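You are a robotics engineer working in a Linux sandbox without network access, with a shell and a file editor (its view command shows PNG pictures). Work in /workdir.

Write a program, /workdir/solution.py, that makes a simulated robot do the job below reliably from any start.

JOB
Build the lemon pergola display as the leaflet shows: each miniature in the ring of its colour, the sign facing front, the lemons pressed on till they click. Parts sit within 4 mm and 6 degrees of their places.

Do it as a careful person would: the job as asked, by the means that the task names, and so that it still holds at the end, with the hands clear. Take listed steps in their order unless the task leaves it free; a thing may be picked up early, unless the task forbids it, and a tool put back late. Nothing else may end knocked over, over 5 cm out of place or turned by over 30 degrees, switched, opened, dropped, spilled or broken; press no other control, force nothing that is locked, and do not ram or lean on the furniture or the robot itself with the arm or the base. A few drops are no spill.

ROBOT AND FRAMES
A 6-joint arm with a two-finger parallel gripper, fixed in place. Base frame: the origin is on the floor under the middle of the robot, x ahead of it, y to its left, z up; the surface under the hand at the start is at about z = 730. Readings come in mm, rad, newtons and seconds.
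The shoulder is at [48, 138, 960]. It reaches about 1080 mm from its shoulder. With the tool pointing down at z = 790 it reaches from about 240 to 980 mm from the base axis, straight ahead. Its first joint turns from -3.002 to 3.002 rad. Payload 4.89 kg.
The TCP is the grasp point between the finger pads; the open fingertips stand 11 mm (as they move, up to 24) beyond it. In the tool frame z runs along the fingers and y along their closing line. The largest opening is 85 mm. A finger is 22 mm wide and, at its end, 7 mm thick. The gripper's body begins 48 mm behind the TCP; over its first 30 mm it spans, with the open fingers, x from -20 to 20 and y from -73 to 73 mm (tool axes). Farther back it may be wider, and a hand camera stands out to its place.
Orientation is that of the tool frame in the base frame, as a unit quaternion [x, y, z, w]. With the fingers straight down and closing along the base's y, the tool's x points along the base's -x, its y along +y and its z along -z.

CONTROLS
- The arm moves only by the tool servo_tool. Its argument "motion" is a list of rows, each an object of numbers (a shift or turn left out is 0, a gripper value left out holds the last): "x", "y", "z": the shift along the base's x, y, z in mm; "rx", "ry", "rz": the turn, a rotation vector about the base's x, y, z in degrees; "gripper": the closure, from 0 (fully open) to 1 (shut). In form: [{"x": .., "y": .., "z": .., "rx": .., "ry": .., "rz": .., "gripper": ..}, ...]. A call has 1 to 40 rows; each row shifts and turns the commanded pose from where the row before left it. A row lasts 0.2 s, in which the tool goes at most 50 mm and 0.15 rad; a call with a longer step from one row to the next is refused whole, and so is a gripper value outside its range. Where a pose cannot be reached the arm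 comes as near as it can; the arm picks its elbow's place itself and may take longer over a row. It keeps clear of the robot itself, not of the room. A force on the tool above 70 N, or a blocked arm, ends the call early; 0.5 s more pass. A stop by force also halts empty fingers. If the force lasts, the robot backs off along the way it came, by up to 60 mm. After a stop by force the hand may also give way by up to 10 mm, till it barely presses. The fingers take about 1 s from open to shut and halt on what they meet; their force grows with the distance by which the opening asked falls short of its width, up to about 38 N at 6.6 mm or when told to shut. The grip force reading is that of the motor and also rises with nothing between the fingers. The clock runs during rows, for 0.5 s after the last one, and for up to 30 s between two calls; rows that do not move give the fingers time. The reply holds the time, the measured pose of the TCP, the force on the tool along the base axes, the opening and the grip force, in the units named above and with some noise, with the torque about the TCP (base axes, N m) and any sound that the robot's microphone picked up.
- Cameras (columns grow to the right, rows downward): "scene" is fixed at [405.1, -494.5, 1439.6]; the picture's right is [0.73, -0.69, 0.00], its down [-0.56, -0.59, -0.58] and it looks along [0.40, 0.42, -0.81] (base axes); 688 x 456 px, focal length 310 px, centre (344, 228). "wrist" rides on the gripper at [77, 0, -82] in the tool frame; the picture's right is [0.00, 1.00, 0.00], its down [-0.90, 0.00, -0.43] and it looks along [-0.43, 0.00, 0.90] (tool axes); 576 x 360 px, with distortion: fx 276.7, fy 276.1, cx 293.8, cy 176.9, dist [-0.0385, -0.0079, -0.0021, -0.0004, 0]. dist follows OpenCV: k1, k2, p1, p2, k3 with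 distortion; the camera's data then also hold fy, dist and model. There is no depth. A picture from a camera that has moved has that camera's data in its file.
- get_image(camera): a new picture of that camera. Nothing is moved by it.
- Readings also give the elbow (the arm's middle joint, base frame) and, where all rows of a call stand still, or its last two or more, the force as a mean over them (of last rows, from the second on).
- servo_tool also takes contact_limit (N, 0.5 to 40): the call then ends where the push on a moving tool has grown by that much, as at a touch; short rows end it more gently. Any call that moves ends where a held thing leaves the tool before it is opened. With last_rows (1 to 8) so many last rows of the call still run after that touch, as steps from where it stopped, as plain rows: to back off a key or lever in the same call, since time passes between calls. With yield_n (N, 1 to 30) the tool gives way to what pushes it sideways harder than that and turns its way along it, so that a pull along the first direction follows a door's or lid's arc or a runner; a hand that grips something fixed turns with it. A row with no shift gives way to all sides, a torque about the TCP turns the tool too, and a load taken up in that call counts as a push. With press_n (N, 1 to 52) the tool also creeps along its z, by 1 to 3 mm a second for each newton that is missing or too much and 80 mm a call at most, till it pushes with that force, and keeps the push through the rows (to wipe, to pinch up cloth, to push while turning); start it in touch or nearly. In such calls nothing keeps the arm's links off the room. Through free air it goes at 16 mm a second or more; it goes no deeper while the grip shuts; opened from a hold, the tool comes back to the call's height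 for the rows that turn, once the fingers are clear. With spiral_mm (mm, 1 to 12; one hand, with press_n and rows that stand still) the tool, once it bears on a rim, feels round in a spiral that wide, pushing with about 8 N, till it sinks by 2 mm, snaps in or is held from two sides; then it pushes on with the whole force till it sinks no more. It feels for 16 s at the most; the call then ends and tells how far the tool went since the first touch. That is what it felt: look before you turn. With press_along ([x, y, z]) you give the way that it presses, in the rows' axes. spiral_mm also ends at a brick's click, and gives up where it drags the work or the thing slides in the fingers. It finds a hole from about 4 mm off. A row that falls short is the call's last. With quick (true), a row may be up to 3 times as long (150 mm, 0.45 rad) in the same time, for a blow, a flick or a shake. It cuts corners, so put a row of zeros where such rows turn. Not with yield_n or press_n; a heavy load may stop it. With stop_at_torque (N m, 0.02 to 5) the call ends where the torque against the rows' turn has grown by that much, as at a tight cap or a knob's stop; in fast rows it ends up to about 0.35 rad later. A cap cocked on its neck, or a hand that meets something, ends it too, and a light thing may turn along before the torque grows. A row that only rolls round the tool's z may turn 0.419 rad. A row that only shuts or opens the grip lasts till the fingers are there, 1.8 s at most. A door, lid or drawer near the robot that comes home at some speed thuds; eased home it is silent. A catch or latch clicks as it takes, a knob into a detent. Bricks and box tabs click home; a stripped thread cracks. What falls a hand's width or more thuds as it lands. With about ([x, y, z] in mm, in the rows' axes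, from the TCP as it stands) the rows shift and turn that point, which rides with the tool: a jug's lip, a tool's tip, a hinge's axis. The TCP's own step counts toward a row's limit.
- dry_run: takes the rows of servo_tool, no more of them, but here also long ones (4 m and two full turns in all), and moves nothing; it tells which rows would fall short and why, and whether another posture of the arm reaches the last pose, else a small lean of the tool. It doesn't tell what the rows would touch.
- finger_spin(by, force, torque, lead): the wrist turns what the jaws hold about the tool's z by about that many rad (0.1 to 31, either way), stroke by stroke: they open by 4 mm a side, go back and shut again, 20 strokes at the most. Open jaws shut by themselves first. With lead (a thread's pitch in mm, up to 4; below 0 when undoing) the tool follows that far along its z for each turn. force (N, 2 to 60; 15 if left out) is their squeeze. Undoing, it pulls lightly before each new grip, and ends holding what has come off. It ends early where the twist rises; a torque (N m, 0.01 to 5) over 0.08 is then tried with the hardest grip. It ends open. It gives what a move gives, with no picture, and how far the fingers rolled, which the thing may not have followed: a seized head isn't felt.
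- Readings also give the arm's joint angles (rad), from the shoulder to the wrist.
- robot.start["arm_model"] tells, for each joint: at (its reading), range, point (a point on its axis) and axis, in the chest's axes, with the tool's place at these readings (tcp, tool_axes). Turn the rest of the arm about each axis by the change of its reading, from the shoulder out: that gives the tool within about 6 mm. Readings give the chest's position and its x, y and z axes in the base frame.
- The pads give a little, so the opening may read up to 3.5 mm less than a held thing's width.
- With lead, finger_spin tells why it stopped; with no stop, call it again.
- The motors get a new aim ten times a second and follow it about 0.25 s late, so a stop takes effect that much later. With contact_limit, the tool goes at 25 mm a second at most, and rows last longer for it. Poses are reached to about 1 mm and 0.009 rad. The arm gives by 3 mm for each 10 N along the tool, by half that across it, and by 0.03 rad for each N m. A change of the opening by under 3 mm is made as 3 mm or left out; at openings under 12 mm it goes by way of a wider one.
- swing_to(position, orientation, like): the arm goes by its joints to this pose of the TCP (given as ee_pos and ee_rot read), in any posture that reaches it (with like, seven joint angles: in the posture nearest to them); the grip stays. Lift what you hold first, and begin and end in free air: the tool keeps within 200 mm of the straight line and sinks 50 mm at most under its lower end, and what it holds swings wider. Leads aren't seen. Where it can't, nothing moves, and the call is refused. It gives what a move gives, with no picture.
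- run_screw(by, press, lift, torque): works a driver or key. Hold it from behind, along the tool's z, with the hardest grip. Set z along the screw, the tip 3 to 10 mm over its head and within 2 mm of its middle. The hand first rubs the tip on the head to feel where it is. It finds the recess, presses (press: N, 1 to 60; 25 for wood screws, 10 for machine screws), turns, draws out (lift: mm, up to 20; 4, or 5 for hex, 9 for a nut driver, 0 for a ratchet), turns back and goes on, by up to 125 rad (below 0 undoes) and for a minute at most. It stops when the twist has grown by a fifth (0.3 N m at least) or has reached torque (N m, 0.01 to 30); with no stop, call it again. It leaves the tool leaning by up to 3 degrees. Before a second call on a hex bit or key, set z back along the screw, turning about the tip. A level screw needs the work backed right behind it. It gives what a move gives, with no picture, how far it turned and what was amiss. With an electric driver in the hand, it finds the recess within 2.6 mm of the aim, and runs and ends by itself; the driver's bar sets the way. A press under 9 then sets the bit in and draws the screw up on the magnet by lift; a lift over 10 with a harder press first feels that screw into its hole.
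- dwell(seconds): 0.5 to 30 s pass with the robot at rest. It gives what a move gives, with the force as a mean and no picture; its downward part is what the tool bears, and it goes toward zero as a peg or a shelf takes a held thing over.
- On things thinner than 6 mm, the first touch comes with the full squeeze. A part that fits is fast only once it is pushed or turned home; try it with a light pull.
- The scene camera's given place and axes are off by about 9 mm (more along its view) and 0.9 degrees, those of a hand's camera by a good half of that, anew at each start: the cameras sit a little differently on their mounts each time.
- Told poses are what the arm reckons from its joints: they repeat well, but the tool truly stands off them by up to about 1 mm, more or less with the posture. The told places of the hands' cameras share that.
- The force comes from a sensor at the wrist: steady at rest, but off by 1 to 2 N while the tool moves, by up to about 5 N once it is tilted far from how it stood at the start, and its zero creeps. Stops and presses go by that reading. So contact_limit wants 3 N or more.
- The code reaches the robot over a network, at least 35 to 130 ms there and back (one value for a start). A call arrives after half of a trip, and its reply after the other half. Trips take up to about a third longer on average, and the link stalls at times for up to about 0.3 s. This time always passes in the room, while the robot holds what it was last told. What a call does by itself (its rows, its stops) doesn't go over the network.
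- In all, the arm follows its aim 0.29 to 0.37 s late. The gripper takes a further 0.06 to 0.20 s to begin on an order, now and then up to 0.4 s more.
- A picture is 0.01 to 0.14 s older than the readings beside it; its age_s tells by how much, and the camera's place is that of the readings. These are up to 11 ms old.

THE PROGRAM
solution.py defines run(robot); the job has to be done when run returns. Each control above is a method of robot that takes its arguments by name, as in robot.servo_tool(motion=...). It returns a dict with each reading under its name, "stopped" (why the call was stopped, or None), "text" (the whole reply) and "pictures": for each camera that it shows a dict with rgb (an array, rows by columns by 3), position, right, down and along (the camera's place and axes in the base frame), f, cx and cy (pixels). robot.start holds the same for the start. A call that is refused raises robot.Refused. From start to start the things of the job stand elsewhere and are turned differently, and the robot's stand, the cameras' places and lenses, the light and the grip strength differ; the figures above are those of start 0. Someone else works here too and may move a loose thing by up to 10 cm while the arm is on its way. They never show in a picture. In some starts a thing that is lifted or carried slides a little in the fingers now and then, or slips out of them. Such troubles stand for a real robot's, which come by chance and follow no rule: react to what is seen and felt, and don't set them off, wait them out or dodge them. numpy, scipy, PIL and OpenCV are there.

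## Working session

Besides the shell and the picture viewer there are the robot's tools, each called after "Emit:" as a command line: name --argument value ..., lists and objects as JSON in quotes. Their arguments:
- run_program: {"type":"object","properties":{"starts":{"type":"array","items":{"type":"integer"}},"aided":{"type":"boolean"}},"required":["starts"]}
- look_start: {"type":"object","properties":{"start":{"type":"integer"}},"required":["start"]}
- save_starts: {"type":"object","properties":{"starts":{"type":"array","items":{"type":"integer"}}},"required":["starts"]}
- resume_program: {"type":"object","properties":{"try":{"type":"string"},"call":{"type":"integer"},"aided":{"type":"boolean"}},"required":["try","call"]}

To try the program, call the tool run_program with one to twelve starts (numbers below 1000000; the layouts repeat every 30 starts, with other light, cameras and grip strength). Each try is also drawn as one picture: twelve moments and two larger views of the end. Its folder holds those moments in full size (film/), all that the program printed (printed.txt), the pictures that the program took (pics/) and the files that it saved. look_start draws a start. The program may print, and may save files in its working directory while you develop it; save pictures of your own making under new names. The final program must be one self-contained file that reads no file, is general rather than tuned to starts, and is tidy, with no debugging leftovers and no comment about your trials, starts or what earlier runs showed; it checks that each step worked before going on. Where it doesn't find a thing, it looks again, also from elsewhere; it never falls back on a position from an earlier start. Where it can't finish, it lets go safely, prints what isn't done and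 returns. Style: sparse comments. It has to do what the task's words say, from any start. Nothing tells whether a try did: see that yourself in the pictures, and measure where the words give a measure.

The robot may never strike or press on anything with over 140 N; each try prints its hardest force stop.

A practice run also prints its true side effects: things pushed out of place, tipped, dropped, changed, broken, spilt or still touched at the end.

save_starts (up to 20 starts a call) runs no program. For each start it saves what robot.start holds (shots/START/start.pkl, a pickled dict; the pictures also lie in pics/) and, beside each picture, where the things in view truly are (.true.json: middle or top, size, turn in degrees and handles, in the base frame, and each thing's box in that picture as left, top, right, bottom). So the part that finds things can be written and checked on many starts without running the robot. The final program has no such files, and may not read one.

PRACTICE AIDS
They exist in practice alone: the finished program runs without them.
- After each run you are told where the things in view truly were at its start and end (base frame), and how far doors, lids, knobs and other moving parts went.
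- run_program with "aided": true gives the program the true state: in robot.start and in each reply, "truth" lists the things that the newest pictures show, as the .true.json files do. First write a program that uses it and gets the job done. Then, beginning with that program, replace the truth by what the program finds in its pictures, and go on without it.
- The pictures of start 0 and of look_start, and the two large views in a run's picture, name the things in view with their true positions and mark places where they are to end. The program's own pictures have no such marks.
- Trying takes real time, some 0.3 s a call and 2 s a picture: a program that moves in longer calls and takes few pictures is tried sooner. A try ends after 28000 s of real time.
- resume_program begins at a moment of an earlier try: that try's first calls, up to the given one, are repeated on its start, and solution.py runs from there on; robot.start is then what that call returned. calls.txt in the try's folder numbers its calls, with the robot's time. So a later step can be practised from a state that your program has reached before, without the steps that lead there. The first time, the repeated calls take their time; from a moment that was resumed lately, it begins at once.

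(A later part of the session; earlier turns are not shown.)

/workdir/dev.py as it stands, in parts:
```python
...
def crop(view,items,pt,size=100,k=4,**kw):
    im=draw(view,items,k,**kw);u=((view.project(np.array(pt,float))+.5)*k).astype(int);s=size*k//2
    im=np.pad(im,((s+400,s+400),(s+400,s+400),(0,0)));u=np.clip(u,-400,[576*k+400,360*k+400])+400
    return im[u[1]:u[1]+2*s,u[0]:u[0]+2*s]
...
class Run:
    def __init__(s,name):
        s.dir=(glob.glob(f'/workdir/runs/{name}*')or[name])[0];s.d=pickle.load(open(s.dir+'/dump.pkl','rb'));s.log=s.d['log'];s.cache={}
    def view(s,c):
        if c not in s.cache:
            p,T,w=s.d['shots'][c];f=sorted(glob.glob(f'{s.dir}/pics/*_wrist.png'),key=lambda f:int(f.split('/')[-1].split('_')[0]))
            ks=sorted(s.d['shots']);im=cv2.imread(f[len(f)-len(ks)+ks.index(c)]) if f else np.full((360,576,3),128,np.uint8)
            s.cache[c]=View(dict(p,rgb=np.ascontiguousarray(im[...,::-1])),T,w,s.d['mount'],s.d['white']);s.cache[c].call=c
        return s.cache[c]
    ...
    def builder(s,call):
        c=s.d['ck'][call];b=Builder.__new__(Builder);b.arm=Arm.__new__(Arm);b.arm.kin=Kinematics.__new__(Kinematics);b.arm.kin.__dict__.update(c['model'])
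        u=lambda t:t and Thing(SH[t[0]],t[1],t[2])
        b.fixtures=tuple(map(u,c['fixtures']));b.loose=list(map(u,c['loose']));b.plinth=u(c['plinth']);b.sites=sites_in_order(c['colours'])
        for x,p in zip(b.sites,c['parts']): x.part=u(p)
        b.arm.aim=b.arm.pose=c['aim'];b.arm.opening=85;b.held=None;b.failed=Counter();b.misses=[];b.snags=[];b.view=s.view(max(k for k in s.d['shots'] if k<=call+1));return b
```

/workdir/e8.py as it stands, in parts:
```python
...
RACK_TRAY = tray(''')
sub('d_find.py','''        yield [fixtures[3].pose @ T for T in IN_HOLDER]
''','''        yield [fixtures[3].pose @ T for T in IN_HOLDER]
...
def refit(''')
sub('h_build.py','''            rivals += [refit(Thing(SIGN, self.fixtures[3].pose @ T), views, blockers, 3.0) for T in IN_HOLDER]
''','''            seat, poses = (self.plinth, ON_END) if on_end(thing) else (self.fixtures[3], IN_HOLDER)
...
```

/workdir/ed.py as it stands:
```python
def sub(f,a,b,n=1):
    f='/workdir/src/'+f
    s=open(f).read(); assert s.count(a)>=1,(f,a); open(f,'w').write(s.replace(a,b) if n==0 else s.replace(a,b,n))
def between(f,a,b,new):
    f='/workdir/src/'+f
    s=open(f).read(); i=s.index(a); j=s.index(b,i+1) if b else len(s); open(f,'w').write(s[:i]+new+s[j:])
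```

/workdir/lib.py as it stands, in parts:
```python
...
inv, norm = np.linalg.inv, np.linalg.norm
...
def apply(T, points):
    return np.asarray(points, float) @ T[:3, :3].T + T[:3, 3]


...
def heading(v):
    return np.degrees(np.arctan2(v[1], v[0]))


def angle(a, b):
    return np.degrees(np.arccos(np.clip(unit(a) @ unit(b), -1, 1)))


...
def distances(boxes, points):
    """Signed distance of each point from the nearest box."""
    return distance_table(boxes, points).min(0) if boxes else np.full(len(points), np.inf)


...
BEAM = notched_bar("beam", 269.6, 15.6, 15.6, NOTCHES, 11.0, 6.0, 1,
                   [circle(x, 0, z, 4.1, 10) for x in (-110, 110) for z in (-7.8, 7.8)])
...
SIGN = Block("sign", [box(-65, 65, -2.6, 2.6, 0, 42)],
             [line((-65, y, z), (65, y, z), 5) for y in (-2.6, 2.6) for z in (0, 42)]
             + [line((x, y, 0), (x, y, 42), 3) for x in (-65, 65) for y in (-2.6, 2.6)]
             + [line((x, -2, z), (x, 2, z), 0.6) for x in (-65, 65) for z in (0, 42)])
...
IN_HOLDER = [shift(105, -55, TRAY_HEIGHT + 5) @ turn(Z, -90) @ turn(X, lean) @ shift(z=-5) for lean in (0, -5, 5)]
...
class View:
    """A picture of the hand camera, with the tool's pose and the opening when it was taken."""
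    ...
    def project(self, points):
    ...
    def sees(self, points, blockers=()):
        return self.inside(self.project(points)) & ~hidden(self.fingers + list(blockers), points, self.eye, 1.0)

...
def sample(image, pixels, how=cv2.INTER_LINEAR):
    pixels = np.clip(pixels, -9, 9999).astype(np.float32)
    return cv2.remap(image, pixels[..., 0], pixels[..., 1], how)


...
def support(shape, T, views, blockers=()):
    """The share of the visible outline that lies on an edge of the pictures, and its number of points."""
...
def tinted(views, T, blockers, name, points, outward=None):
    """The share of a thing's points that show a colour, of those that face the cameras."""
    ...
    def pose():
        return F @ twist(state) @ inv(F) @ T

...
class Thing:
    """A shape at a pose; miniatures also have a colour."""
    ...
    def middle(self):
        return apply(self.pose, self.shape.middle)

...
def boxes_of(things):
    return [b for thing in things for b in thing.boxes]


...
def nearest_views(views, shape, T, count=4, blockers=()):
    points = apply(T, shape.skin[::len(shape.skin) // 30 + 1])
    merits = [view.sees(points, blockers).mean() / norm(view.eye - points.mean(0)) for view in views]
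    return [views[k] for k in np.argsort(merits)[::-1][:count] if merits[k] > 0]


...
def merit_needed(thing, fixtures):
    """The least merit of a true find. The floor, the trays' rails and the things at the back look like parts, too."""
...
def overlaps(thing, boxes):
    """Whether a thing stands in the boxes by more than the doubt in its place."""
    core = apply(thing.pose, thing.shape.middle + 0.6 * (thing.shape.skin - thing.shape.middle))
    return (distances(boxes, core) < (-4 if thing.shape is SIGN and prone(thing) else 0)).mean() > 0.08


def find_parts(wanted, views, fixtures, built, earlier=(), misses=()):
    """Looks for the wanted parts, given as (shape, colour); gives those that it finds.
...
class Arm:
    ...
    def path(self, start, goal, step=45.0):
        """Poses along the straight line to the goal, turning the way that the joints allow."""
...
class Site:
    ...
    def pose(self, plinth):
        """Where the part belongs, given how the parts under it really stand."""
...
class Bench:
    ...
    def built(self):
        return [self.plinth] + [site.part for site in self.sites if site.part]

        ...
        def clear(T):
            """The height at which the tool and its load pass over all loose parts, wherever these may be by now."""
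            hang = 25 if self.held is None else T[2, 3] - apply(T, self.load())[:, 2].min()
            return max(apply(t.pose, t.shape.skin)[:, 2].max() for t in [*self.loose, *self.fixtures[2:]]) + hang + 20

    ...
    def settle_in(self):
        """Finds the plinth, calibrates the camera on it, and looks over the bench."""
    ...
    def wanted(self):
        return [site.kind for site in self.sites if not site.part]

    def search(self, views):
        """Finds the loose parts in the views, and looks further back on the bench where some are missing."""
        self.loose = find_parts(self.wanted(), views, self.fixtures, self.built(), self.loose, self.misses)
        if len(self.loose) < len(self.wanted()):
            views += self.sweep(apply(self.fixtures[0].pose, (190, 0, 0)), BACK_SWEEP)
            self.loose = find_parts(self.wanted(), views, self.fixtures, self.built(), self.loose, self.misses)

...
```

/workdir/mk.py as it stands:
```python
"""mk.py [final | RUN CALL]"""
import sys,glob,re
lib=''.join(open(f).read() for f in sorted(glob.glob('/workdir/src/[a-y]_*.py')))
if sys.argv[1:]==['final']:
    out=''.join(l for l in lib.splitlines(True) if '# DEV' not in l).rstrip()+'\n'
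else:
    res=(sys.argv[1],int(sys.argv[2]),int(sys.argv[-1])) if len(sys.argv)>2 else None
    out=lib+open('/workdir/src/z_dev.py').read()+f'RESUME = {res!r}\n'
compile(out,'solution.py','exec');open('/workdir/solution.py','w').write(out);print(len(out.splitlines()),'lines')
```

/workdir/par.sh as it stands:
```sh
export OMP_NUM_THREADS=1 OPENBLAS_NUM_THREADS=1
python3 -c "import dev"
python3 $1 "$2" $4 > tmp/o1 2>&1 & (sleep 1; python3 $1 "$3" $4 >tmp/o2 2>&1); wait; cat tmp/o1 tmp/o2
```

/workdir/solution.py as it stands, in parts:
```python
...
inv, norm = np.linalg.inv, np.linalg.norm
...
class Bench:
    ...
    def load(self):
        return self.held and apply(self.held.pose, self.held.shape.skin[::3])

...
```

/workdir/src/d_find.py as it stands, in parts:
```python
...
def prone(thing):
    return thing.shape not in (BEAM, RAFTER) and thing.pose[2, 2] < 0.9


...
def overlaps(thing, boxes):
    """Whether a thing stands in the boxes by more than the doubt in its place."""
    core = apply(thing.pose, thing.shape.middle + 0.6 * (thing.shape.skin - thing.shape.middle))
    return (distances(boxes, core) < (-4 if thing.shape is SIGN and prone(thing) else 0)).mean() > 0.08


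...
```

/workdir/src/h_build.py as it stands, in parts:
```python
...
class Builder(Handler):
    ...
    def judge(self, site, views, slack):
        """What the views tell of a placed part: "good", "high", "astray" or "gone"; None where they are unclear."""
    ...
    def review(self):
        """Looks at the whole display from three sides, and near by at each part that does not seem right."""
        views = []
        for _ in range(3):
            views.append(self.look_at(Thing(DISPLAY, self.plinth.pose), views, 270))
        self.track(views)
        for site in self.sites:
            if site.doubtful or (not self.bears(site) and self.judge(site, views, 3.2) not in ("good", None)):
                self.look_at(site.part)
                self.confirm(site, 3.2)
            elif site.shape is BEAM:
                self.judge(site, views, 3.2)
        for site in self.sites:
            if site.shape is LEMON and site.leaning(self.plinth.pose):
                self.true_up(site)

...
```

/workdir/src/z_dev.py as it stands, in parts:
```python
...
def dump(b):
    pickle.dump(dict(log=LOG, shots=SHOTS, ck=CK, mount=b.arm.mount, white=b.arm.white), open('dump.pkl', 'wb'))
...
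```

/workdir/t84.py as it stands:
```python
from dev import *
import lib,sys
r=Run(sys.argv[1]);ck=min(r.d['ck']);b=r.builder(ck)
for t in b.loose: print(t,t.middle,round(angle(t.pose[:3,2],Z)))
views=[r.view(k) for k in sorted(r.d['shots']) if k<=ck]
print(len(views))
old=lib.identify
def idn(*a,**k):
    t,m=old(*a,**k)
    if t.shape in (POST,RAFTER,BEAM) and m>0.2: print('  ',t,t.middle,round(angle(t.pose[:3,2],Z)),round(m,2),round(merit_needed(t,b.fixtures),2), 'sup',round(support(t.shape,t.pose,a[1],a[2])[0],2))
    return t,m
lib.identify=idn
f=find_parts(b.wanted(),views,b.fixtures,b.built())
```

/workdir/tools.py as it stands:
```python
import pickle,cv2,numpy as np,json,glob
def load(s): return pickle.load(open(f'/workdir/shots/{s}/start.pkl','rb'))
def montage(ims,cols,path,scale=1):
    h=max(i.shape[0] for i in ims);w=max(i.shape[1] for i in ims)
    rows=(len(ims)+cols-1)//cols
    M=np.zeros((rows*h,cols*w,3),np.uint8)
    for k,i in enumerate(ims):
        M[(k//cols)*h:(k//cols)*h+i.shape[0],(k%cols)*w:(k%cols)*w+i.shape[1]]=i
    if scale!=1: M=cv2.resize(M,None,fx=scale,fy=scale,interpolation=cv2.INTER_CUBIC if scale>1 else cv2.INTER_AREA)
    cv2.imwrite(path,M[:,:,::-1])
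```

View /workdir/tmp/a.png

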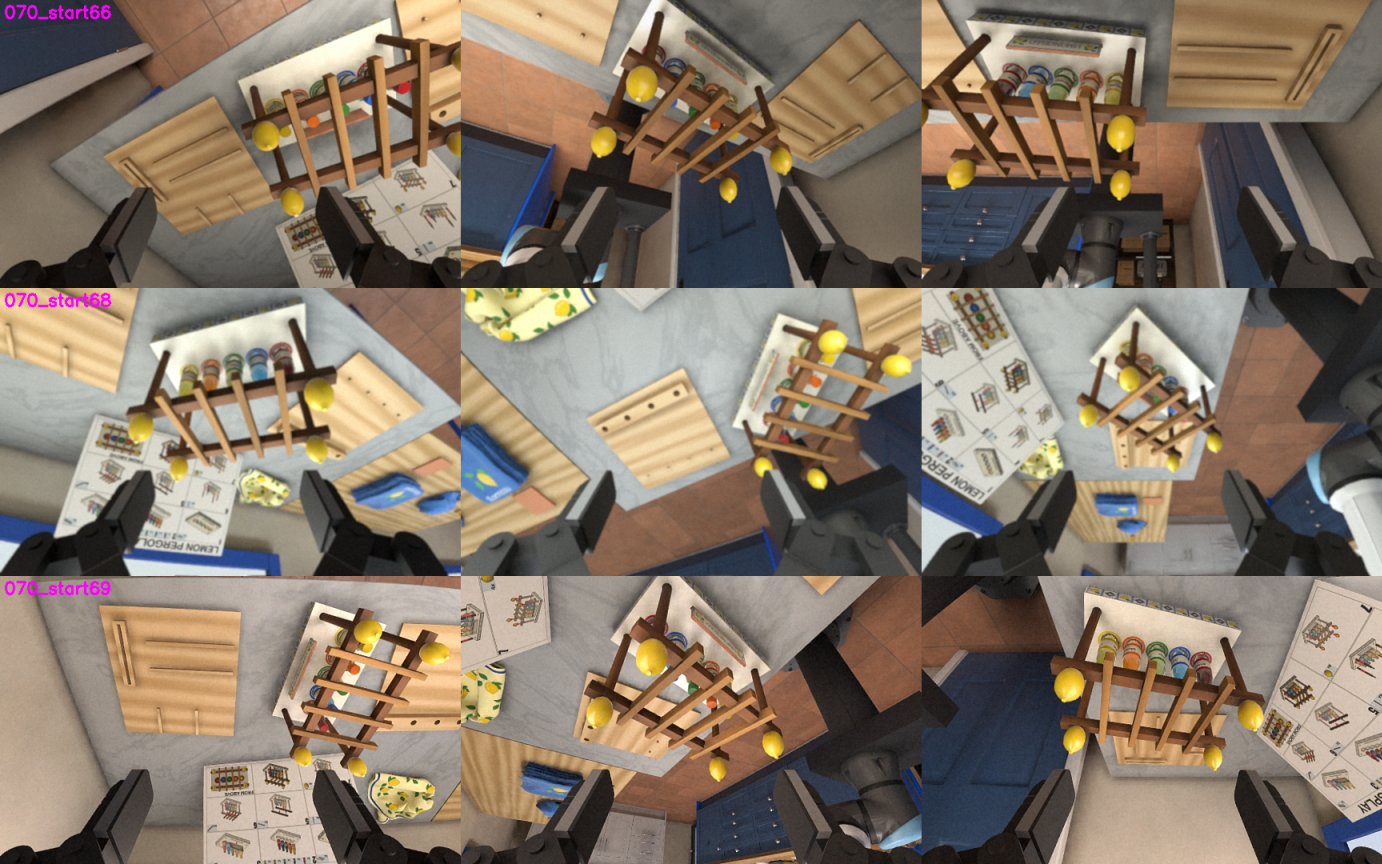

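```bash
cd /workdir && cp solution.py tmp/final_069.py; grep -h TROUBLE runs/05[0-3]*/log.txt runs/068*/log.txt | cut -c13-90 | sort | uniq -c | sort -rn; grep 'sign\|TROUBLE' runs/052_start39/log.txt | cut -c1-140; grep 'inspect lemon\|TROUBLE' runs/052_start38/log.txt | cut -c1-140; cat runs/070_start69/pics/$(ls runs/070_start69/pics | grep json | tail -1) | tr -d ' \n' | cut -c1-500; cat > t91.py <<'E'
# finds the surveys in a run without log and shows the pictures just before each, and a sweep picture from before and after
import glob,sys,json,cv2,numpy as np
rows=[]
for d in sys.argv[1:]:
    f=sorted(glob.glob(f'runs/{d}/pics/*_wrist.png'),key=lambda f:int(f.split('/')[-1].split('_')[0]))
    J=[json.load(open(x[:-3]+'json')) for x in f];P=np.array([j['position'] for j in J]);A=np.array([j['along'] for j in J])
    hi=np.abs(P[:,2]-1065)<6
    starts=[k for k in range(20,len(f)-8) if hi[k:k+8].all() and not hi[k-1]]
    print(d,len(f),starts)
    for k in starts:
        G=P+A*((745-P[:,2])/A[:,2])[:,None];t=G[k-1]
        a=min(range(6,15),key=lambda i:np.linalg.norm(G[i]-t));b=min(range(k,k+12),key=lambda i:np.linalg.norm(G[i]-G[a]))
        row=np.hstack([cv2.imread(f[i]) for i in (a,k-1,b)]);cv2.putText(row,f'{d} {k}',(5,22),0,.7,(255,0,255),2);rows.append(row)
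cv2.imwrite('tmp/a.png',cv2.resize(np.vstack(rows),None,fx=.8,fy=.8,interpolation=cv2.INTER_AREA))
E
echo; python3 t91.py 069_start61 070_start68 070_start69
```

```text
      7 TROUBLE the sign is not where it was
      3 TROUBLE the lemon is not where it was
      3 TROUBLE the beam did not come away
      2 TROUBLE the rafter is not where it was
      2 TROUBLE the post is not where it was
      2 TROUBLE the fingers did not close on the lemon
      2 TROUBLE the arm was stopped on its way (stopped in row 4: the held thing left 
      2 TROUBLE no sign is to be seen
      1 TROUBLE the sign can't be taken
      1 TROUBLE the rafter did not come away
      1 TROUBLE the post does not go in
      1 TROUBLE the fingers did not close on the rafter
      1 TROUBLE the beam is not where it was
      1 TROUBLE the arm was stopped on its way (stopped in row 8: the held thing left 
      1 TROUBLE the arm was stopped on its way (stopped in row 6: the held thing left 
      1 TROUBLE no rafter is to be seen
 216  390.2 inspect sign [647.8 -478.0 758.4] [-0.3 -0.7 -1.1] tilt 3.37 merit 0.93
 237  438.2 measure sign [-1.0 0.6 -1.2] 1.55 merit 1.00
 343  647.8 TROUBLE the post is not where it was
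 411  763.6 TROUBLE the beam did not come away
 745 1350.9 measure sign [-0.9 -0.1 -0.8] 1.29 merit 0.94
  33   68.9 inspect lemon [455.2 350.9 753.9] [-0.2 0.0 1.0] tilt 86.87 merit 0.61
  55  116.4 inspect lemon [715.1 407.8 763.3] [-7.3 2.6 9.4] tilt 30.98 merit 0.00
  55  116.4 TROUBLE the lemon is not where it was
 524  979.2 TROUBLE the rafter is not where it was
 586 1083.8 inspect lemon [505.5 527.4 752.4] [0.5 0.9 -1.8] tilt 2.78 merit 0.50
 617 1133.9 inspect lemon [543.0 295.9 753.8] [-0.1 -0.6 -0.6] tilt 85.18 merit 0.63
 624 1150.9 TROUBLE the fingers did not close on the lemon
 656 1191.5 inspect lemon [810.1 420.7 744.9] [-0.6 0.2 0.1] tilt 100.78 merit 0.62
 684 1245.3 inspect lemon [611.5 350.8 753.2] [-0.1 -0.2 0.4] tilt 103.20 merit 0.65
 716 1295.5 inspect lemon [455.7 248.9 753.8] [-0.2 0.2 0.1] tilt 86.52 merit 0.65
{"position":[727.1,-135.3,1031.8],"right":[-1.0,-0.005,-0.0011],"down":[-0.005,0.8605,0.5094],"along":[-0.0016,0.5093,-0.8606],"f":276.7,"cx":293.8,"cy":176.9,"fy":276.1,"dist":[-0.0385,-0.0079,-0.0021,-0.0004,0],"model":"radial","age_s":0.119}

069_start61 248 [132]
070_start68 237 [189]
070_start69 233 [67]
```

View /workdir/tmp/a.png

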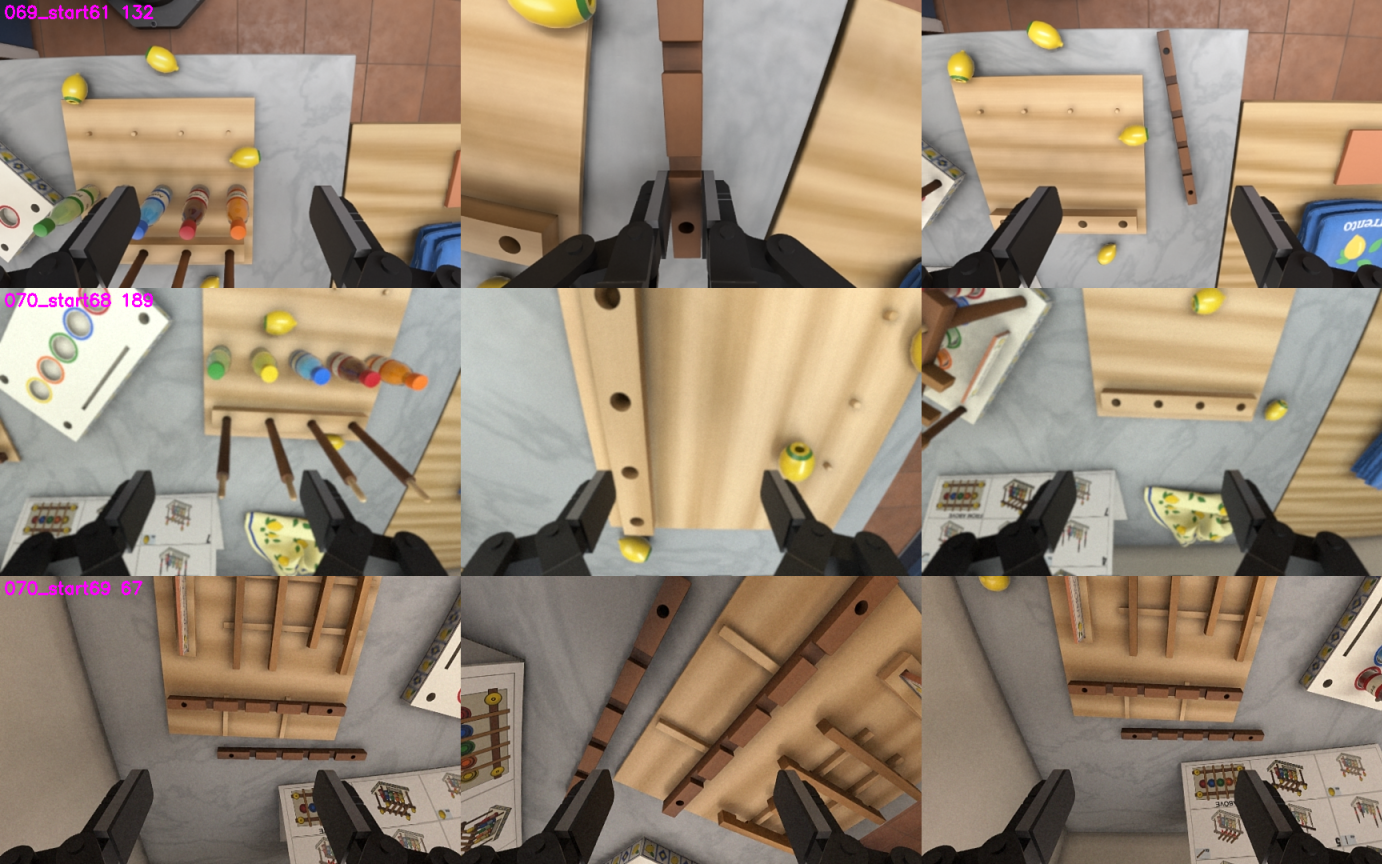

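```bash
cd /workdir && cat >> dev.py <<'E'

def replay(name):
    """settle_in on the pictures of a run without a dump; gives the builder and the views of the search."""
    f=sorted(glob.glob(f'/workdir/runs/{name}/pics/*_wrist.png'),key=lambda f:int(f.split('/')[-1].split('_')[0]))
    f=[x for x in f if int(x.split('/')[-1].split('_')[0])>0];it=iter(f)
    r=Run('068_start86');b=r.builder(min(r.d['ck']));v=b.view;cam=inv(v.tool)@v.told
    b.fixtures,b.loose=(),[];b.arm.mount,b.arm.white=np.eye(4),220.;b.fly=lambda T:None;got=[]
    def look():
        x=next(it);p=json.load(open(x[:-3]+'json'));p['rgb']=np.ascontiguousarray(cv2.imread(x)[...,::-1])
        told=View(p,np.eye(4),85,np.eye(4),None).told
        return View(p,told@inv(cam),85,b.arm.mount,b.arm.white)
    b.look=look;b.search=got.extend;b.settle_in();return b,got
E
cat > t92.py <<'E'
from dev import *
import lib,sys
b,views=replay(sys.argv[1]);print(len(views),[(str(t),t.pose[:2,3].round(),round(heading(t.pose[:,0]))) for t in b.fixtures])
old=lib.identify
def idn(*a,**k):
    t,m=old(*a,**k)
    if t.shape in (SIGN,BEAM) and m>0.1: print('  ',t,t.middle,round(angle(t.pose[:3,2],Z)),round(m,2),round(merit_needed(t,b.fixtures),2), 'sup',round(support(t.shape,t.pose,a[1],a[2])[0],2),'tint',round(tinted(a[1],t.pose,a[2],t.shape.tint,t.shape.core),2))
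    return t,m
lib.identify=idn
f=find_parts(b.wanted(),views,b.fixtures,b.built());print(len(f),[(str(t),t.middle) for t in f if t.shape in (SIGN,BEAM)])
T=b.fixtures[3].pose@IN_HOLDER[0];vs=nearest_views(views,SIGN,T);t,m=old([Thing(SIGN,b.fixtures[3].pose@T) for T in IN_HOLDER],vs,boxes_of(b.fixtures[2:]),9.)
for v in vs: print(np.median(sample(v.hsv,v.project(apply(t.pose,SIGN.core))[None])[0],0),v.sees(apply(t.pose,SIGN.core)).mean())
cv2.imwrite('tmp/a.png',np.hstack([crop(v,[(SIGN,t.pose)],t.middle,110,3) for v in vs])[...,::-1])
E
ls runs/070_start69/pics | head -4; python3 t92.py 070_start69; grep -B3 'TROUBLE the sign is not' runs/05[0-3]*/log.txt | grep 'inspect\|hover' | cut -c1-150
```

```text
000_scene.json
000_scene.png
000_wrist.json
000_wrist.png
14 [('table', array([500., -47.]), 0), ('leaflet', array([ 955., -116.]), -83), ('tray with the rack', array([710., 268.]), -89), ('tray with the rails', array([ 709., -374.]), -93)]
   sign [ 648.74 -478.42  758.35] 5 0.86 0.3 sup 0.74 tint 1.0
   sign [ 648.62 -477.9   758.35] 3 0.86 0.3 sup 0.74 tint 1.0
   sign [499.72 332.26 751.14] 8 0.46 1.3 sup 0.54 tint 0.67
   sign [ 786.88 -443.04  757.06] 6 0.33 0.3 sup 0.27 tint 0.73
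   sign [ 800.09 -452.58  742.37] 76 0.32 0.42 sup 0.24 tint 0.0
   sign [ 807.72 -298.78  743.03] 81 0.41 0.42 sup 0.32 tint 0.19
   sign [ 895.51 -239.12  741.19] 110 0.55 0.42 sup 0.46 tint 0.79
   sign [ 648.74 -478.42  758.35] 5 0.86 0.3 sup 0.74 tint 1.0
   sign [ 648.62 -477.81  758.44] 3 0.86 0.3 sup 0.73 tint 1.0
   sign [ 866.11 -346.52  760.55] 4 0.27 0.3 sup 0.28 tint 0.66
   sign [ 865.63 -375.32  759.78] 1 0.28 0.3 sup 0.3 tint 0.64
   sign [ 790.76 -448.84  756.23] 120 0.45 0.42 sup 0.36 tint 0.55
   sign [ 800.96 -298.81  757.  ] 109 0.47 0.42 sup 0.38 tint 0.21
   sign [ 797.55 -330.86  749.33] 110 0.43 0.42 sup 0.34 tint 0.44
   beam [ 899.18 -308.55  737.8 ] 1 0.81 0.35 sup 0.81 tint 1.0
   beam [ 795.6  -378.21  753.46] 0 0.77 0.35 sup 0.77 tint 1.0
20 [('beam', array([ 899.18, -308.55,  737.8 ])), ('beam', array([ 795.6 , -378.21,  753.46])), ('sign', array([ 807.72, -298.78,  743.03]))]
[19.07  0.48  0.73] 1.0
[19.88  0.48  0.73] 1.0
[18.33  0.49  0.69] 0.7
[18.96  0.48  0.7 ] 0.75
runs/050_start34/log.txt- 158  273.9 inspect sign [646.9 -519.5 755.0] [-1.8 -2.7 1.7] tilt 0.81 merit 0.83
runs/050_start34/log.txt- 161  279.5 hover [-0.0 -0.0 -0.0] merit 0.08
runs/053_start53/log.txt- 160  305.4 inspect sign [708.3 -566.5 762.0] [-0.0 6.8 4.3] tilt 107.61 merit 0.57
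runs/053_start53/log.txt- 163  314.6 hover [-0.0 -0.0 -0.0] merit 0.01
runs/053_start53/log.txt- 191  364.7 inspect sign [710.8 -569.7 757.9] [2.9 3.4 -0.6] tilt 105.99 merit 0.49
runs/053_start53/log.txt- 194  373.3 hover [-0.3 0.2 0.2] merit 0.01
runs/053_start53/log.txt- 222  441.0 inspect sign [707.0 -576.2 755.6] [-1.5 -2.6 3.0] tilt 0.93 merit 0.74
runs/053_start53/log.txt- 225  453.1 hover [0.0 -0.1 -0.1] merit 0.07
```

View /workdir/tmp/a.png

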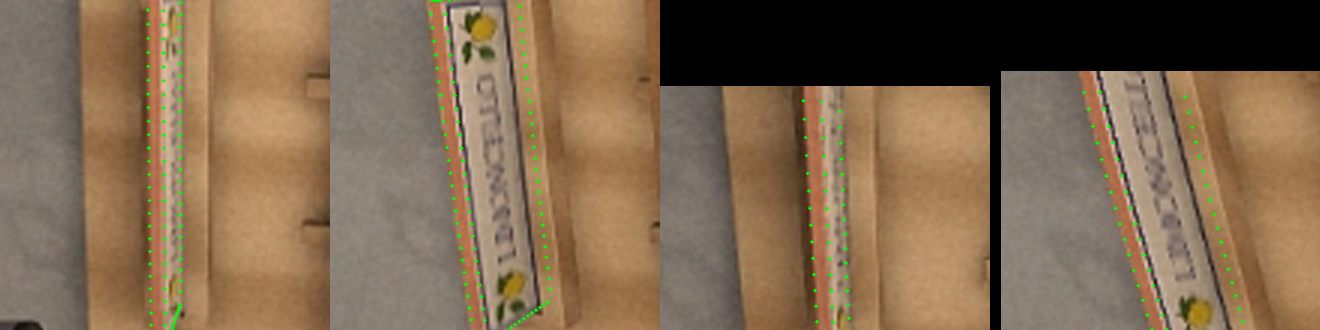

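```bash
cd /workdir && cat > t93.py <<'E'
from dev import *
import lib,sys,os
old=lib.identify;C=[]
def idn(*a,**k):
    t,m=old(*a,**k);C.append((t,m));return t,m
lib.identify=idn
for pat in sys.argv[1].split():
  for d in sorted(glob.glob(f'runs/{pat}*')):
    name=d[5:];C.clear()
    if os.path.exists(d+'/dump.pkl'):
        r=Run(name);ck=min(r.d['ck']);b=r.builder(ck);views=[r.view(k) for k in sorted(r.d['shots']) if k<=29]
    else: b,views=replay(name)
    L=find_parts(b.wanted(),views,b.fixtures,b.built());o=[]
    for t in L:
        if t.merit-merit_needed(t,b.fixtures)<0.12: o.append(f'weak {t} {t.middle.round()} {t.merit:.2f}')
    seen=list(L)
    for t,m in sorted(C,key=lambda c:-c[1]):
        if m-merit_needed(t,b.fixtures)>0.1 and all(norm(t.middle-u.middle)>8 for u in seen) and not overlaps(t,boxes_of(L)):
            seen.append(t);core=apply(t.pose,t.shape.middle+0.6*(t.shape.skin-t.shape.middle))
            o.append(f'LOST {t} {t.middle.round()} {m:.2f} depth {np.quantile(distances(boxes_of([*b.fixtures,b.plinth]),core),.08):.1f}')
    print(name,len(L),'; '.join(o),flush=True)
E
timeout 570 sh par.sh t93.py "069 053" "070 068"
```

```text
069_start60 20 weak rafter [ 585. -403.  754.] 0.51
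069_start61 20 
069_start62 20 
069_start63 20 
069_start64 20 weak rafter [ 646. -390.  754.] 0.48
069_start65 20 
053_start48 20 LOST sign [ 587. -433.  758.] 0.79 depth -0.2; LOST sign [ 888. -288.  748.] 0.59 depth 13.1; LOST beam [739. 318. 745.] 0.46 depth -12.0
053_start49 19 
053_start50 20 
053_start51 20 
053_start52 20 
053_start53 20 
070_start66 20 
070_start67 20 weak rafter [ 817. -362.  750.] 0.51
070_start68 20 weak rafter [ 568. -399.  746.] 0.53; weak rafter [ 571. -215.  754.] 0.50
070_start69 20 weak sign [ 808. -299.  743.] 0.41; LOST sign [ 649. -478.  758.] 0.86 depth -0.3
070_start70 20 LOST rafter [780. 208. 753.] 0.69 depth -2.3
070_start71 20 
068_start54 20 
068_start57 20 
068_start58 20 
068_start59 20 weak rafter [ 610. -452.  754.] 0.40
068_start85 20 
068_start86 20 weak rafter [ 695. -268.  751.] 0.53
```

```bash
cd /workdir && timeout 575 sh par.sh t93.py "050 051 064" "052 047_start2 047_start4 061"
```

```text
(no output)
```

```bash
cd /workdir && pkill -f t93.py; cat tmp/o1 tmp/o2; python3 t84.py 053_start49 | grep rafter | sort -u | awk '$(NF-3)>0.33 || NF<8' | head -20; python3 t84.py 068_start59 | grep rafter | sort -u | awk '$(NF-3)>0.33 || NF<8' | head; grep -h 'inspect rafter\|TROUBLE' runs/053_start49/log.txt runs/068_start59/log.txt | cut -c1-120
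```

```text
050_start30 20 weak rafter [ 626. -401.  753.] 0.53; weak rafter [ 598. -346.  754.] 0.52
050_start31 20 LOST sign [ 885. -387.  750.] 0.57 depth 15.0
050_start32 20 LOST rafter [808. 169. 750.] 0.57 depth -6.8
050_start33 20 
050_start34 20 weak rafter [ 646. -349.  765.] 0.46
050_start35 20 
051_start36 20 
051_start40 20 LOST rafter [782. 209. 749.] 0.77 depth -3.2
051_start43 20 
051_start44 20 
064_start14 20 
064_start19 20 weak lemon [608.  68. 760.] 0.46
064_start2 20 
064_start24 20 
064_start5 20 
064_start9 20 
052_start37 20 
052_start38 20 
052_start39 20 
052_start42 20 
052_start45 20 
052_start46 20 
047_start28 20 LOST beam [ 849. -440.  739.] 0.46 depth -3.8
047_start29 20 weak rafter [ 619. -424.  761.] 0.35
047_start41 20 
047_start47 20 LOST sign [ 960. -379.  744.] 0.62 depth 7.3; LOST sign [ 929. -414.  743.] 0.61 depth 7.6; LOST rafter [769. 220. 750.] 0.60 depth -6.5
061_start1 20 weak rafter [ 589. -313.  753.] 0.52
061_start12 20 
061_start24 20 weak sign [ 826. -522.  739.] 0.37; LOST sign [ 669. -579.  757.] 0.74 depth -1.0; LOST sign [ 793. -506.  742.] 0.49 depth -3.1; LOST sign [ 927. -384.  749.] 0.42 depth -3.2
   rafter [ 617.72 -408.94  752.11] 9 0.79 0.42 sup 0.79
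   rafter [ 641.76 -588.12  747.5 ] 91 0.42 0.62 sup 0.42
   rafter [ 655.79 -512.85  754.39] 1 0.71 0.42 sup 0.71
   rafter [ 657.37 -370.49  749.94] 177 0.37 0.42 sup 0.37
   rafter [ 657.58 -357.07  744.98] 179 0.35 0.42 sup 0.35
   rafter [ 658.63 -363.16  753.09] 0 0.69 0.42 sup 0.69
   rafter [ 783.26 -430.29  746.74] 2 0.34 0.42 sup 0.34
   rafter [ 838.56 -525.39  761.68] 2 0.52 0.42 sup 0.52
rafter [ 617.72 -408.94  752.1 ] 9
rafter [ 655.79 -512.84  754.41] 1
rafter [ 658.63 -363.16  753.09] 0
   rafter [ 531.   -510.46  738.29] 91 0.45 0.42 sup 0.45
   rafter [ 609.81 -576.61  743.46] 1 0.34 0.62 sup 0.34
   rafter [ 610.38 -452.12  754.07] 8 0.4 0.42 sup 0.4
   rafter [ 612.76 -572.1   762.2 ] 1 0.36 0.62 sup 0.36
   rafter [ 612.77 -572.11  762.13] 1 0.35 0.62 sup 0.35
   rafter [ 619.76 -422.96  761.34] 78 0.4 0.42 sup 0.4
   rafter [ 620.94 -441.79  754.75] 9 0.65 0.42 sup 0.65
   rafter [ 621.44 -492.91  755.21] 1 0.78 0.42 sup 0.78
   rafter [ 660.67 -326.43  753.28] 10 0.76 0.42 sup 0.76
   rafter [ 760.74 -510.55  754.74] 2 0.44 0.42 sup 0.44
 371  697.0 inspect rafter [658.9 -363.4 753.3] [0.2 -0.2 0.2] tilt 0.12 merit 0.74
 401  747.2 inspect rafter [656.0 -513.5 753.3] [-0.2 0.2 -0.4] tilt 0.76 merit 0.80
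 431  797.6 inspect rafter [617.5 -409.1 752.7] [-0.2 -0.2 0.6] tilt 8.89 merit 0.76
 454  834.8 TROUBLE no rafter is to be seen
 486  888.0 inspect rafter [690.2 -451.9 753.5] [0.4 -0.7 -0.2] tilt 0.34 merit 0.78
 420  719.9 inspect rafter [621.5 -493.5 754.0] [-0.2 0.0 -0.2] tilt 0.63 merit 0.82
 450  772.9 inspect rafter [660.7 -326.8 753.2] [0.3 -0.2 0.0] tilt 9.21 merit 0.77
 480  826.8 inspect rafter [621.0 -443.6 754.1] [0.1 -0.0 -0.0] tilt 0.56 merit 0.80
 484  836.3 inspect rafter [610.9 -455.7 758.5] [0.6 -3.5 4.4] tilt 6.88 merit 0.34
 484  836.3 TROUBLE the rafter is not where it was
 516  897.1 inspect rafter [656.4 -407.3 754.0] [0.1 -1.5 -0.8] tilt 4.80 merit 0.82
 546  952.9 inspect rafter [621.0 -443.6 754.1] [-0.5 -0.0 0.2] tilt 0.79 merit 0.81
```

```bash
cd /workdir && python3 - <<'E'
from ed import *
sub('d_find.py','(-4 if thing.shape is SIGN and prone(thing) else 0)','(-4 if thing.shape is SIGN else 0)')
sub('h_build.py','self.judge(site, views, 3.2) not in ("good", None)):','self.judge(site, views, 3.2) in ("astray", "gone")):')
E
timeout 500 sh par.sh t93.py "070_start69 053_start48 053_start53" "061_start24 047_start47 050_start34"; python3 mk.py final; diff solution.py tmp/final_069.py
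```

```text
070_start69 20 
053_start48 20 
053_start53 20 
061_start24 20 
047_start47 20 LOST rafter [769. 220. 750.] 0.60 depth -6.5
050_start34 20 weak rafter [ 646. -349.  765.] 0.46
2289 lines
966c966
<     return (distances(boxes, core) < (-4 if thing.shape is SIGN else 0)).mean() > 0.08
---
>     return (distances(boxes, core) < (-4 if thing.shape is SIGN and prone(thing) else 0)).mean() > 0.08
2070c2070
<             if site.doubtful or (not self.bears(site) and self.judge(site, views, 3.2) in ("astray", "gone")):
---
>             if site.doubtful or (not self.bears(site) and self.judge(site, views, 3.2) not in ("good", None)):
```

Emit:
run_program --starts '[72,73,74,75,76,77]'

```text
start 72: the program ran to its end; ended at 1201 s after 654 calls; force stops 0; side effects: none; picture: runs/071_start72/film.png
truly, at the start (base frame, mm): tiled pergola plinth middle [542.0, -155.0, 744.0], turned -80.0 degrees; chestnut post middle [718.0, 267.0, 831.0], turned -93.0 degrees; chestnut post middle [714.0, 199.0, 831.0], turned -93.0 degrees; chestnut post middle [711.0, 131.0, 831.0], turned -93.0 degrees; chestnut post middle [707.0, 64.0, 831.0], turned -93.0 degrees; notched beam middle [739.0, -466.0, 754.0], turned -91.0 degrees; notched beam middle [691.0, -465.0, 754.0], turned -91.0 degrees; pergola rafter middle [551.0, -348.0, 754.0], turned -91.0 degrees; pergola rafter middle [554.0, -665.0, 738.0], turned 71.0 degrees; pergola rafter middle [642.0, -517.0, 746.0], turned -179.0 degrees; pergola rafter middle [502.0, -501.0, 752.0], turned -81.0 degrees; lemon display miniature middle [615.0, 114.0, 789.0], turned -80.0 degrees; melon display miniature middle [624.0, 284.0, 789.0], turned -113.0 degrees; pistachio display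 miniature middle [611.0, 57.0, 789.0], turned -69.0 degrees; aniseed display miniature middle [618.0, 171.0, 789.0], turned -91.0 degrees; berry display miniature middle [621.0, 228.0, 789.0], turned -102.0 degrees
truly, at the end (base frame, mm): tiled pergola plinth middle [542.0, -155.0, 744.0], turned -80.0 degrees; chestnut post middle [469.0, -56.0, 829.0], turned -139.0 degrees; chestnut post middle [615.0, -253.0, 829.0], turned -125.0 degrees; chestnut post middle [507.0, -272.0, 829.0], turned -140.0 degrees; chestnut post middle [577.0, -37.0, 829.0], turned -110.0 degrees; notched beam middle [596.0, -145.0, 901.0], turned -80.0 degrees; notched beam middle [488.0, -164.0, 901.0], turned -80.0 degrees; pergola rafter middle [529.0, -84.0, 905.0], turned 100.0 degrees; pergola rafter middle [554.0, -226.0, 905.0], turned 100.0 degrees; pergola rafter middle [547.0, -178.0, 905.0], turned -80.0 degrees; pergola rafter middle [538.0, -131.0, 905.0], turned -80.0 degrees; lemon display miniature middle [532.0, -69.0, 801.0], turned -100.0 degrees; melon display miniature middle [539.0, -111.0, 801.0], turned -179.0 degrees; pistachio display miniature middle [546.0, -154.0, 801.0], turned -88.0 degrees; aniseed display miniature middle [555.0, -196.0, 801.0], turned -126.0 degrees; berry display miniature middle [562.0, -238.0, 801.0], turned -152.0 degrees
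Looking again: the fingers did not close on the rafter.
All parts are placed.

start 73: the program ran to its end; ended at 1229 s after 673 calls; force stops 0; side effects: none; picture: runs/071_start73/film.png
truly, at the start (base frame, mm): tiled pergola plinth middle [699.0, 51.0, 744.0], turned 84.0 degrees; chestnut post middle [848.0, 471.0, 831.0], turned -90.0 degrees; chestnut post middle [848.0, 403.0, 831.0], turned -90.0 degrees; chestnut post middle [848.0, 335.0, 831.0], turned -90.0 degrees; chestnut post middle [848.0, 267.0, 831.0], turned -90.0 degrees; notched beam middle [950.0, -257.0, 738.0], turned -94.0 degrees; notched beam middle [844.0, -262.0, 754.0], turned -86.0 degrees; pergola rafter middle [636.0, -137.0, 751.0], turned -100.0 degrees; pergola rafter middle [699.0, -205.0, 754.0], turned -86.0 degrees; pergola rafter middle [808.0, -306.0, 746.0], turned 1.0 degrees; pergola rafter middle [681.0, -315.0, 754.0], turned -98.0 degrees; lemon display miniature middle [753.0, 312.0, 789.0], turned -77.0 degrees; melon display miniature middle [753.0, 483.0, 789.0], turned -110.0 degrees; pistachio display miniature middle [753.0, 255.0, 789.0], turned -66.0 degrees; aniseed display miniature middle [753.0, 369.0, 789.0], turned -88.0 degrees; berry display miniature middle [753.0, 426.0, 789.0], turned -99.0 degrees
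truly, at the end (base frame, mm): tiled pergola plinth middle [699.0, 51.0, 744.0], turned 84.0 degrees; chestnut post middle [655.0, 166.0, 829.0], turned -111.0 degrees; chestnut post middle [633.0, -52.0, 829.0], turned -126.0 degrees; chestnut post middle [743.0, -64.0, 829.0], turned -126.0 degrees; chestnut post middle [765.0, 155.0, 829.0], turned -96.0 degrees; notched beam middle [644.0, 57.0, 901.0], turned 84.0 degrees; notched beam middle [754.0, 46.0, 901.0], turned -96.0 degrees; pergola rafter middle [706.0, 123.0, 905.0], turned -96.0 degrees; pergola rafter middle [692.0, -19.0, 905.0], turned -96.0 degrees; pergola rafter middle [702.0, 76.0, 905.0], turned 84.0 degrees; pergola rafter middle [697.0, 28.0, 905.0], turned -96.0 degrees; lemon display miniature middle [686.0, -34.0, 801.0], turned -113.0 degrees; melon display miniature middle [689.0, 8.0, 801.0], turned -86.0 degrees; pistachio display miniature middle [694.0, 52.0, 801.0], turned -117.0 degrees; aniseed display miniature middle [698.0, 95.0, 801.0], turned -169.0 degrees; berry display miniature middle [702.0, 138.0, 801.0], turned -179.0 degrees
All parts are placed.

start 74: the program ran to its end; ended at 1472 s after 749 calls; force stops 0; side effects: none; picture: runs/071_start74/film.png
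truly, at the start (base frame, mm): tiled pergola plinth middle [710.0, -137.0, 744.0], turned -16.0 degrees; chestnut post middle [798.0, 321.0, 831.0], turned -90.0 degrees; chestnut post middle [798.0, 253.0, 831.0], turned -90.0 degrees; chestnut post middle [798.0, 185.0, 831.0], turned -90.0 degrees; chestnut post middle [798.0, 117.0, 831.0], turned -90.0 degrees; notched beam middle [945.0, -445.0, 738.0], turned 120.0 degrees; notched beam middle [790.0, -411.0, 754.0], turned -90.0 degrees; pergola rafter middle [648.0, -296.0, 754.0], turned -90.0 degrees; pergola rafter middle [648.0, -346.0, 754.0], turned -90.0 degrees; pergola rafter middle [671.0, -408.0, 754.0], turned 93.0 degrees; pergola rafter middle [648.0, -446.0, 754.0], turned -90.0 degrees; lemon display miniature middle [703.0, 162.0, 789.0], turned -77.0 degrees; melon display miniature middle [695.0, 343.0, 789.0], turned -124.0 degrees; pistachio display miniature middle [684.0, 111.0, 789.0], turned -158.0 degrees; aniseed display miniature middle [703.0, 219.0, 789.0], turned -88.0 degrees; berry display miniature middle [703.0, 276.0, 789.0], turned -99.0 degrees
truly, at the end (base frame, mm): tiled pergola plinth middle [710.0, -137.0, 744.0], turned -16.0 degrees; chestnut post middle [589.0, -161.0, 829.0], turned -135.0 degrees; chestnut post middle [831.0, -113.0, 829.0], turned -105.0 degrees; chestnut post middle [619.0, -54.0, 829.0], turned -121.0 degrees; notched beam middle [726.0, -84.0, 901.0], turned 165.0 degrees; notched beam middle [696.0, -190.0, 901.0], turned -16.0 degrees; pergola rafter middle [642.0, -118.0, 905.0], turned -16.0 degrees; pergola rafter middle [688.0, -131.0, 905.0], turned -16.0 degrees; pergola rafter middle [734.0, -144.0, 905.0], turned 164.0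 degrees; pergola rafter middle [780.0, -157.0, 905.0], turned -16.0 degrees; lemon display miniature middle [629.0, -110.0, 801.0], turned -92.0 degrees; melon display miniature middle [670.0, -121.0, 801.0], turned -169.0 degrees; pistachio display miniature middle [712.0, -132.0, 801.0], turned 172.0 degrees; aniseed display miniature middle [754.0, -143.0, 801.0], turned -119.0 degrees; berry display miniature middle [795.0, -156.0, 801.0], turned -128.0 degrees; pergola sign middle [694.0, -195.0, 769.0], turned -16.0 degrees
All parts are placed.

start 75: the program ran to its end; ended at 1294 s after 697 calls; force stops 0; side effects: none; picture: runs/071_start75/film.png
truly, at the start (base frame, mm): tiled pergola plinth middle [806.0, -111.0, 744.0], turned 164.0 degrees; chestnut post middle [903.0, 316.0, 831.0], turned -94.0 degrees; chestnut post middle [898.0, 248.0, 831.0], turned -94.0 degrees; chestnut post middle [893.0, 180.0, 831.0], turned -94.0 degrees; chestnut post middle [889.0, 112.0, 831.0], turned -94.0 degrees; notched beam middle [937.0, -419.0, 754.0], turned -90.0 degrees; notched beam middle [889.0, -419.0, 754.0], turned -90.0 degrees; pergola rafter middle [748.0, -303.0, 754.0], turned -90.0 degrees; pergola rafter middle [721.0, -596.0, 738.0], turned 88.0 degrees; pergola rafter middle [753.0, -490.0, 743.0], turned 95.0 degrees; pergola rafter middle [735.0, -438.0, 754.0], turned 88.0 degrees; lemon display miniature middle [797.0, 164.0, 789.0], turned -81.0 degrees; melon display miniature middle [809.0, 335.0, 789.0], turned -114.0 degrees; pistachio display miniature middle [793.0, 107.0, 789.0], turned -70.0 degrees; aniseed display miniature middle [789.0, 227.0, 789.0], turned -152.0 degrees; berry display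 miniature middle [805.0, 278.0, 789.0], turned -103.0 degrees
truly, at the end (base frame, mm): tiled pergola plinth middle [806.0, -111.0, 744.0], turned 164.0 degrees; chestnut post middle [685.0, -133.0, 829.0], turned -136.0 degrees; chestnut post middle [715.0, -27.0, 829.0], turned -122.0 degrees; chestnut post middle [896.0, -194.0, 829.0], turned -106.0 degrees; chestnut post middle [926.0, -88.0, 829.0], turned -107.0 degrees; notched beam middle [791.0, -164.0, 901.0], turned -16.0 degrees; notched beam middle [821.0, -58.0, 901.0], turned -16.0 degrees; pergola rafter middle [876.0, -130.0, 905.0], turned -16.0 degrees; pergola rafter middle [783.0, -104.0, 905.0], turned -16.0 degrees; pergola rafter middle [737.0, -92.0, 905.0], turned -16.0 degrees; pergola rafter middle [828.0, -118.0, 905.0], turned -16.0 degrees; lemon display miniature middle [887.0, -139.0, 801.0], turned -96.0 degrees; melon display miniature middle [845.0, -127.0, 801.0], turned -146.0 degrees; pistachio display miniature middle [804.0, -115.0, 801.0], turned -86.0 degrees; aniseed display miniature middle [762.0, -104.0, 801.0], turned -168.0 degrees; berry display miniature middle [721.0, -91.0, 801.0], turned -119.0 degrees
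All parts are placed.

start 76: the program ran to its end; ended at 1024 s after 604 calls; force stops 0; side effects: none; picture: runs/071_start76/film.png
truly, at the start (base frame, mm): tiled pergola plinth middle [658.0, 24.0, 744.0], turned -87.0 degrees; chestnut post middle [748.0, 421.0, 831.0], turned -90.0 degrees; chestnut post middle [748.0, 353.0, 831.0], turned -90.0 degrees; chestnut post middle [748.0, 285.0, 831.0], turned -90.0 degrees; chestnut post middle [748.0, 217.0, 831.0], turned -90.0 degrees; notched beam middle [852.0, -360.0, 743.0], turned -128.0 degrees; notched beam middle [740.0, -311.0, 754.0], turned -90.0 degrees; pergola rafter middle [598.0, -196.0, 754.0], turned -90.0 degrees; pergola rafter middle [598.0, -246.0, 754.0], turned -90.0 degrees; pergola rafter middle [598.0, -296.0, 754.0], turned -90.0 degrees; pergola rafter middle [549.0, -351.0, 752.0], turned -64.0 degrees; lemon display miniature middle [643.0, 271.0, 789.0], turned -114.0 degrees; melon display miniature middle [653.0, 433.0, 789.0], turned -110.0 degrees; pistachio display miniature middle [653.0, 205.0, 789.0], turned -66.0 degrees; aniseed display miniature middle [642.0, 324.0, 789.0], turned 172.0 degrees; berry display miniature middle [653.0, 376.0, 789.0], turned -99.0 degrees
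truly, at the end (base frame, mm): tiled pergola plinth middle [658.0, 24.0, 744.0], turned -87.0 degrees; chestnut post middle [707.0, 137.0, 829.0], turned -102.0 degrees; chestnut post middle [609.0, -90.0, 829.0], turned -131.0 degrees; chestnut post middle [596.0, 130.0, 829.0], turned -102.0 degrees; chestnut post middle [719.0, -84.0, 829.0], turned -116.0 degrees; notched beam middle [713.0, 26.0, 901.0], turned 93.0 degrees; notched beam middle [602.0, 21.0, 901.0], turned -87.0 degrees; pergola rafter middle [654.0, 95.0, 905.0], turned -87.0 degrees; pergola rafter middle [656.0, 48.0, 905.0], turned -87.0 degrees; pergola rafter middle [662.0, -48.0, 905.0], turned -87.0 degrees; pergola rafter middle [658.0, -1.0, 905.0], turned -87.0 degrees; lemon display miniature middle [659.0, 110.0, 802.0], turned -125.0 degrees; melon display miniature middle [660.0, 67.0, 801.0], turned 164.0 degrees; pistachio display miniature middle [663.0, 25.0, 801.0], turned -108.0 degrees; aniseed display miniature middle [665.0, -20.0, 801.0], turned -140.0 degrees; berry display miniature middle [667.0, -63.0, 801.0], turned -66.0 degrees
All parts are placed.

start 77: the program ran to its end; ended at 1203 s after 662 calls; force stops 0; side effects: none; picture: runs/071_start77/film.png
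truly, at the start (base frame, mm): tiled pergola plinth middle [635.0, -55.0, 744.0], turned 98.0 degrees; chestnut post middle [788.0, 374.0, 831.0], turned -92.0 degrees; chestnut post middle [785.0, 306.0, 831.0], turned -92.0 degrees; chestnut post middle [783.0, 238.0, 831.0], turned -92.0 degrees; chestnut post middle [780.0, 170.0, 831.0], turned -92.0 degrees; notched beam middle [921.0, -406.0, 743.0], turned 40.0 degrees; notched beam middle [794.0, -388.0, 754.0], turned -93.0 degrees; pergola rafter middle [657.0, -267.0, 754.0], turned -93.0 degrees; pergola rafter middle [655.0, -316.0, 754.0], turned -93.0 degrees; pergola rafter middle [607.0, -445.0, 746.0], turned 89.0 degrees; pergola rafter middle [643.0, -381.0, 754.0], turned 69.0 degrees; lemon display miniature middle [687.0, 219.0, 789.0], turned -79.0 degrees; melon display miniature middle [693.0, 390.0, 789.0], turned -112.0 degrees; pistachio display miniature middle [685.0, 162.0, 789.0], turned -68.0 degrees; aniseed display miniature middle [689.0, 276.0, 789.0], turned -90.0 degrees; berry display miniature middle [691.0, 333.0, 789.0], turned -101.0 degrees
truly, at the end (base frame, mm): tiled pergola plinth middle [635.0, -55.0, 744.0], turned 99.0 degrees; chestnut post middle [673.0, 62.0, 829.0], turned -110.0 degrees; chestnut post middle [705.0, -156.0, 829.0], turned -142.0 degrees; chestnut post middle [564.0, 46.0, 829.0], turned -97.0 degrees; chestnut post middle [597.0, -172.0, 829.0], turned -126.0 degrees; notched beam middle [580.0, -63.0, 901.0], turned -81.0 degrees; notched beam middle [689.0, -47.0, 901.0], turned -82.0 degrees; pergola rafter middle [645.0, -127.0, 905.0], turned -82.0 degrees; pergola rafter middle [638.0, -78.0, 905.0], turned -82.0 degrees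; pergola rafter middle [624.0, 16.0, 905.0], turned 98.0 degrees; pergola rafter middle [631.0, -32.0, 905.0], turned 98.0 degrees; lemon display miniature middle [643.0, -141.0, 801.0], turned -115.0 degrees; melon display miniature middle [636.0, -98.0, 801.0], turned -164.0 degrees; pistachio display miniature middle [630.0, -55.0, 801.0], turned -120.0 degrees; aniseed display miniature middle [624.0, -13.0, 801.0], turned -157.0 degrees; berry display miniature middle [617.0, 30.0, 801.0], turned -168.0 degrees
Looking again: the lemon is not where it was.
All parts are placed.
```

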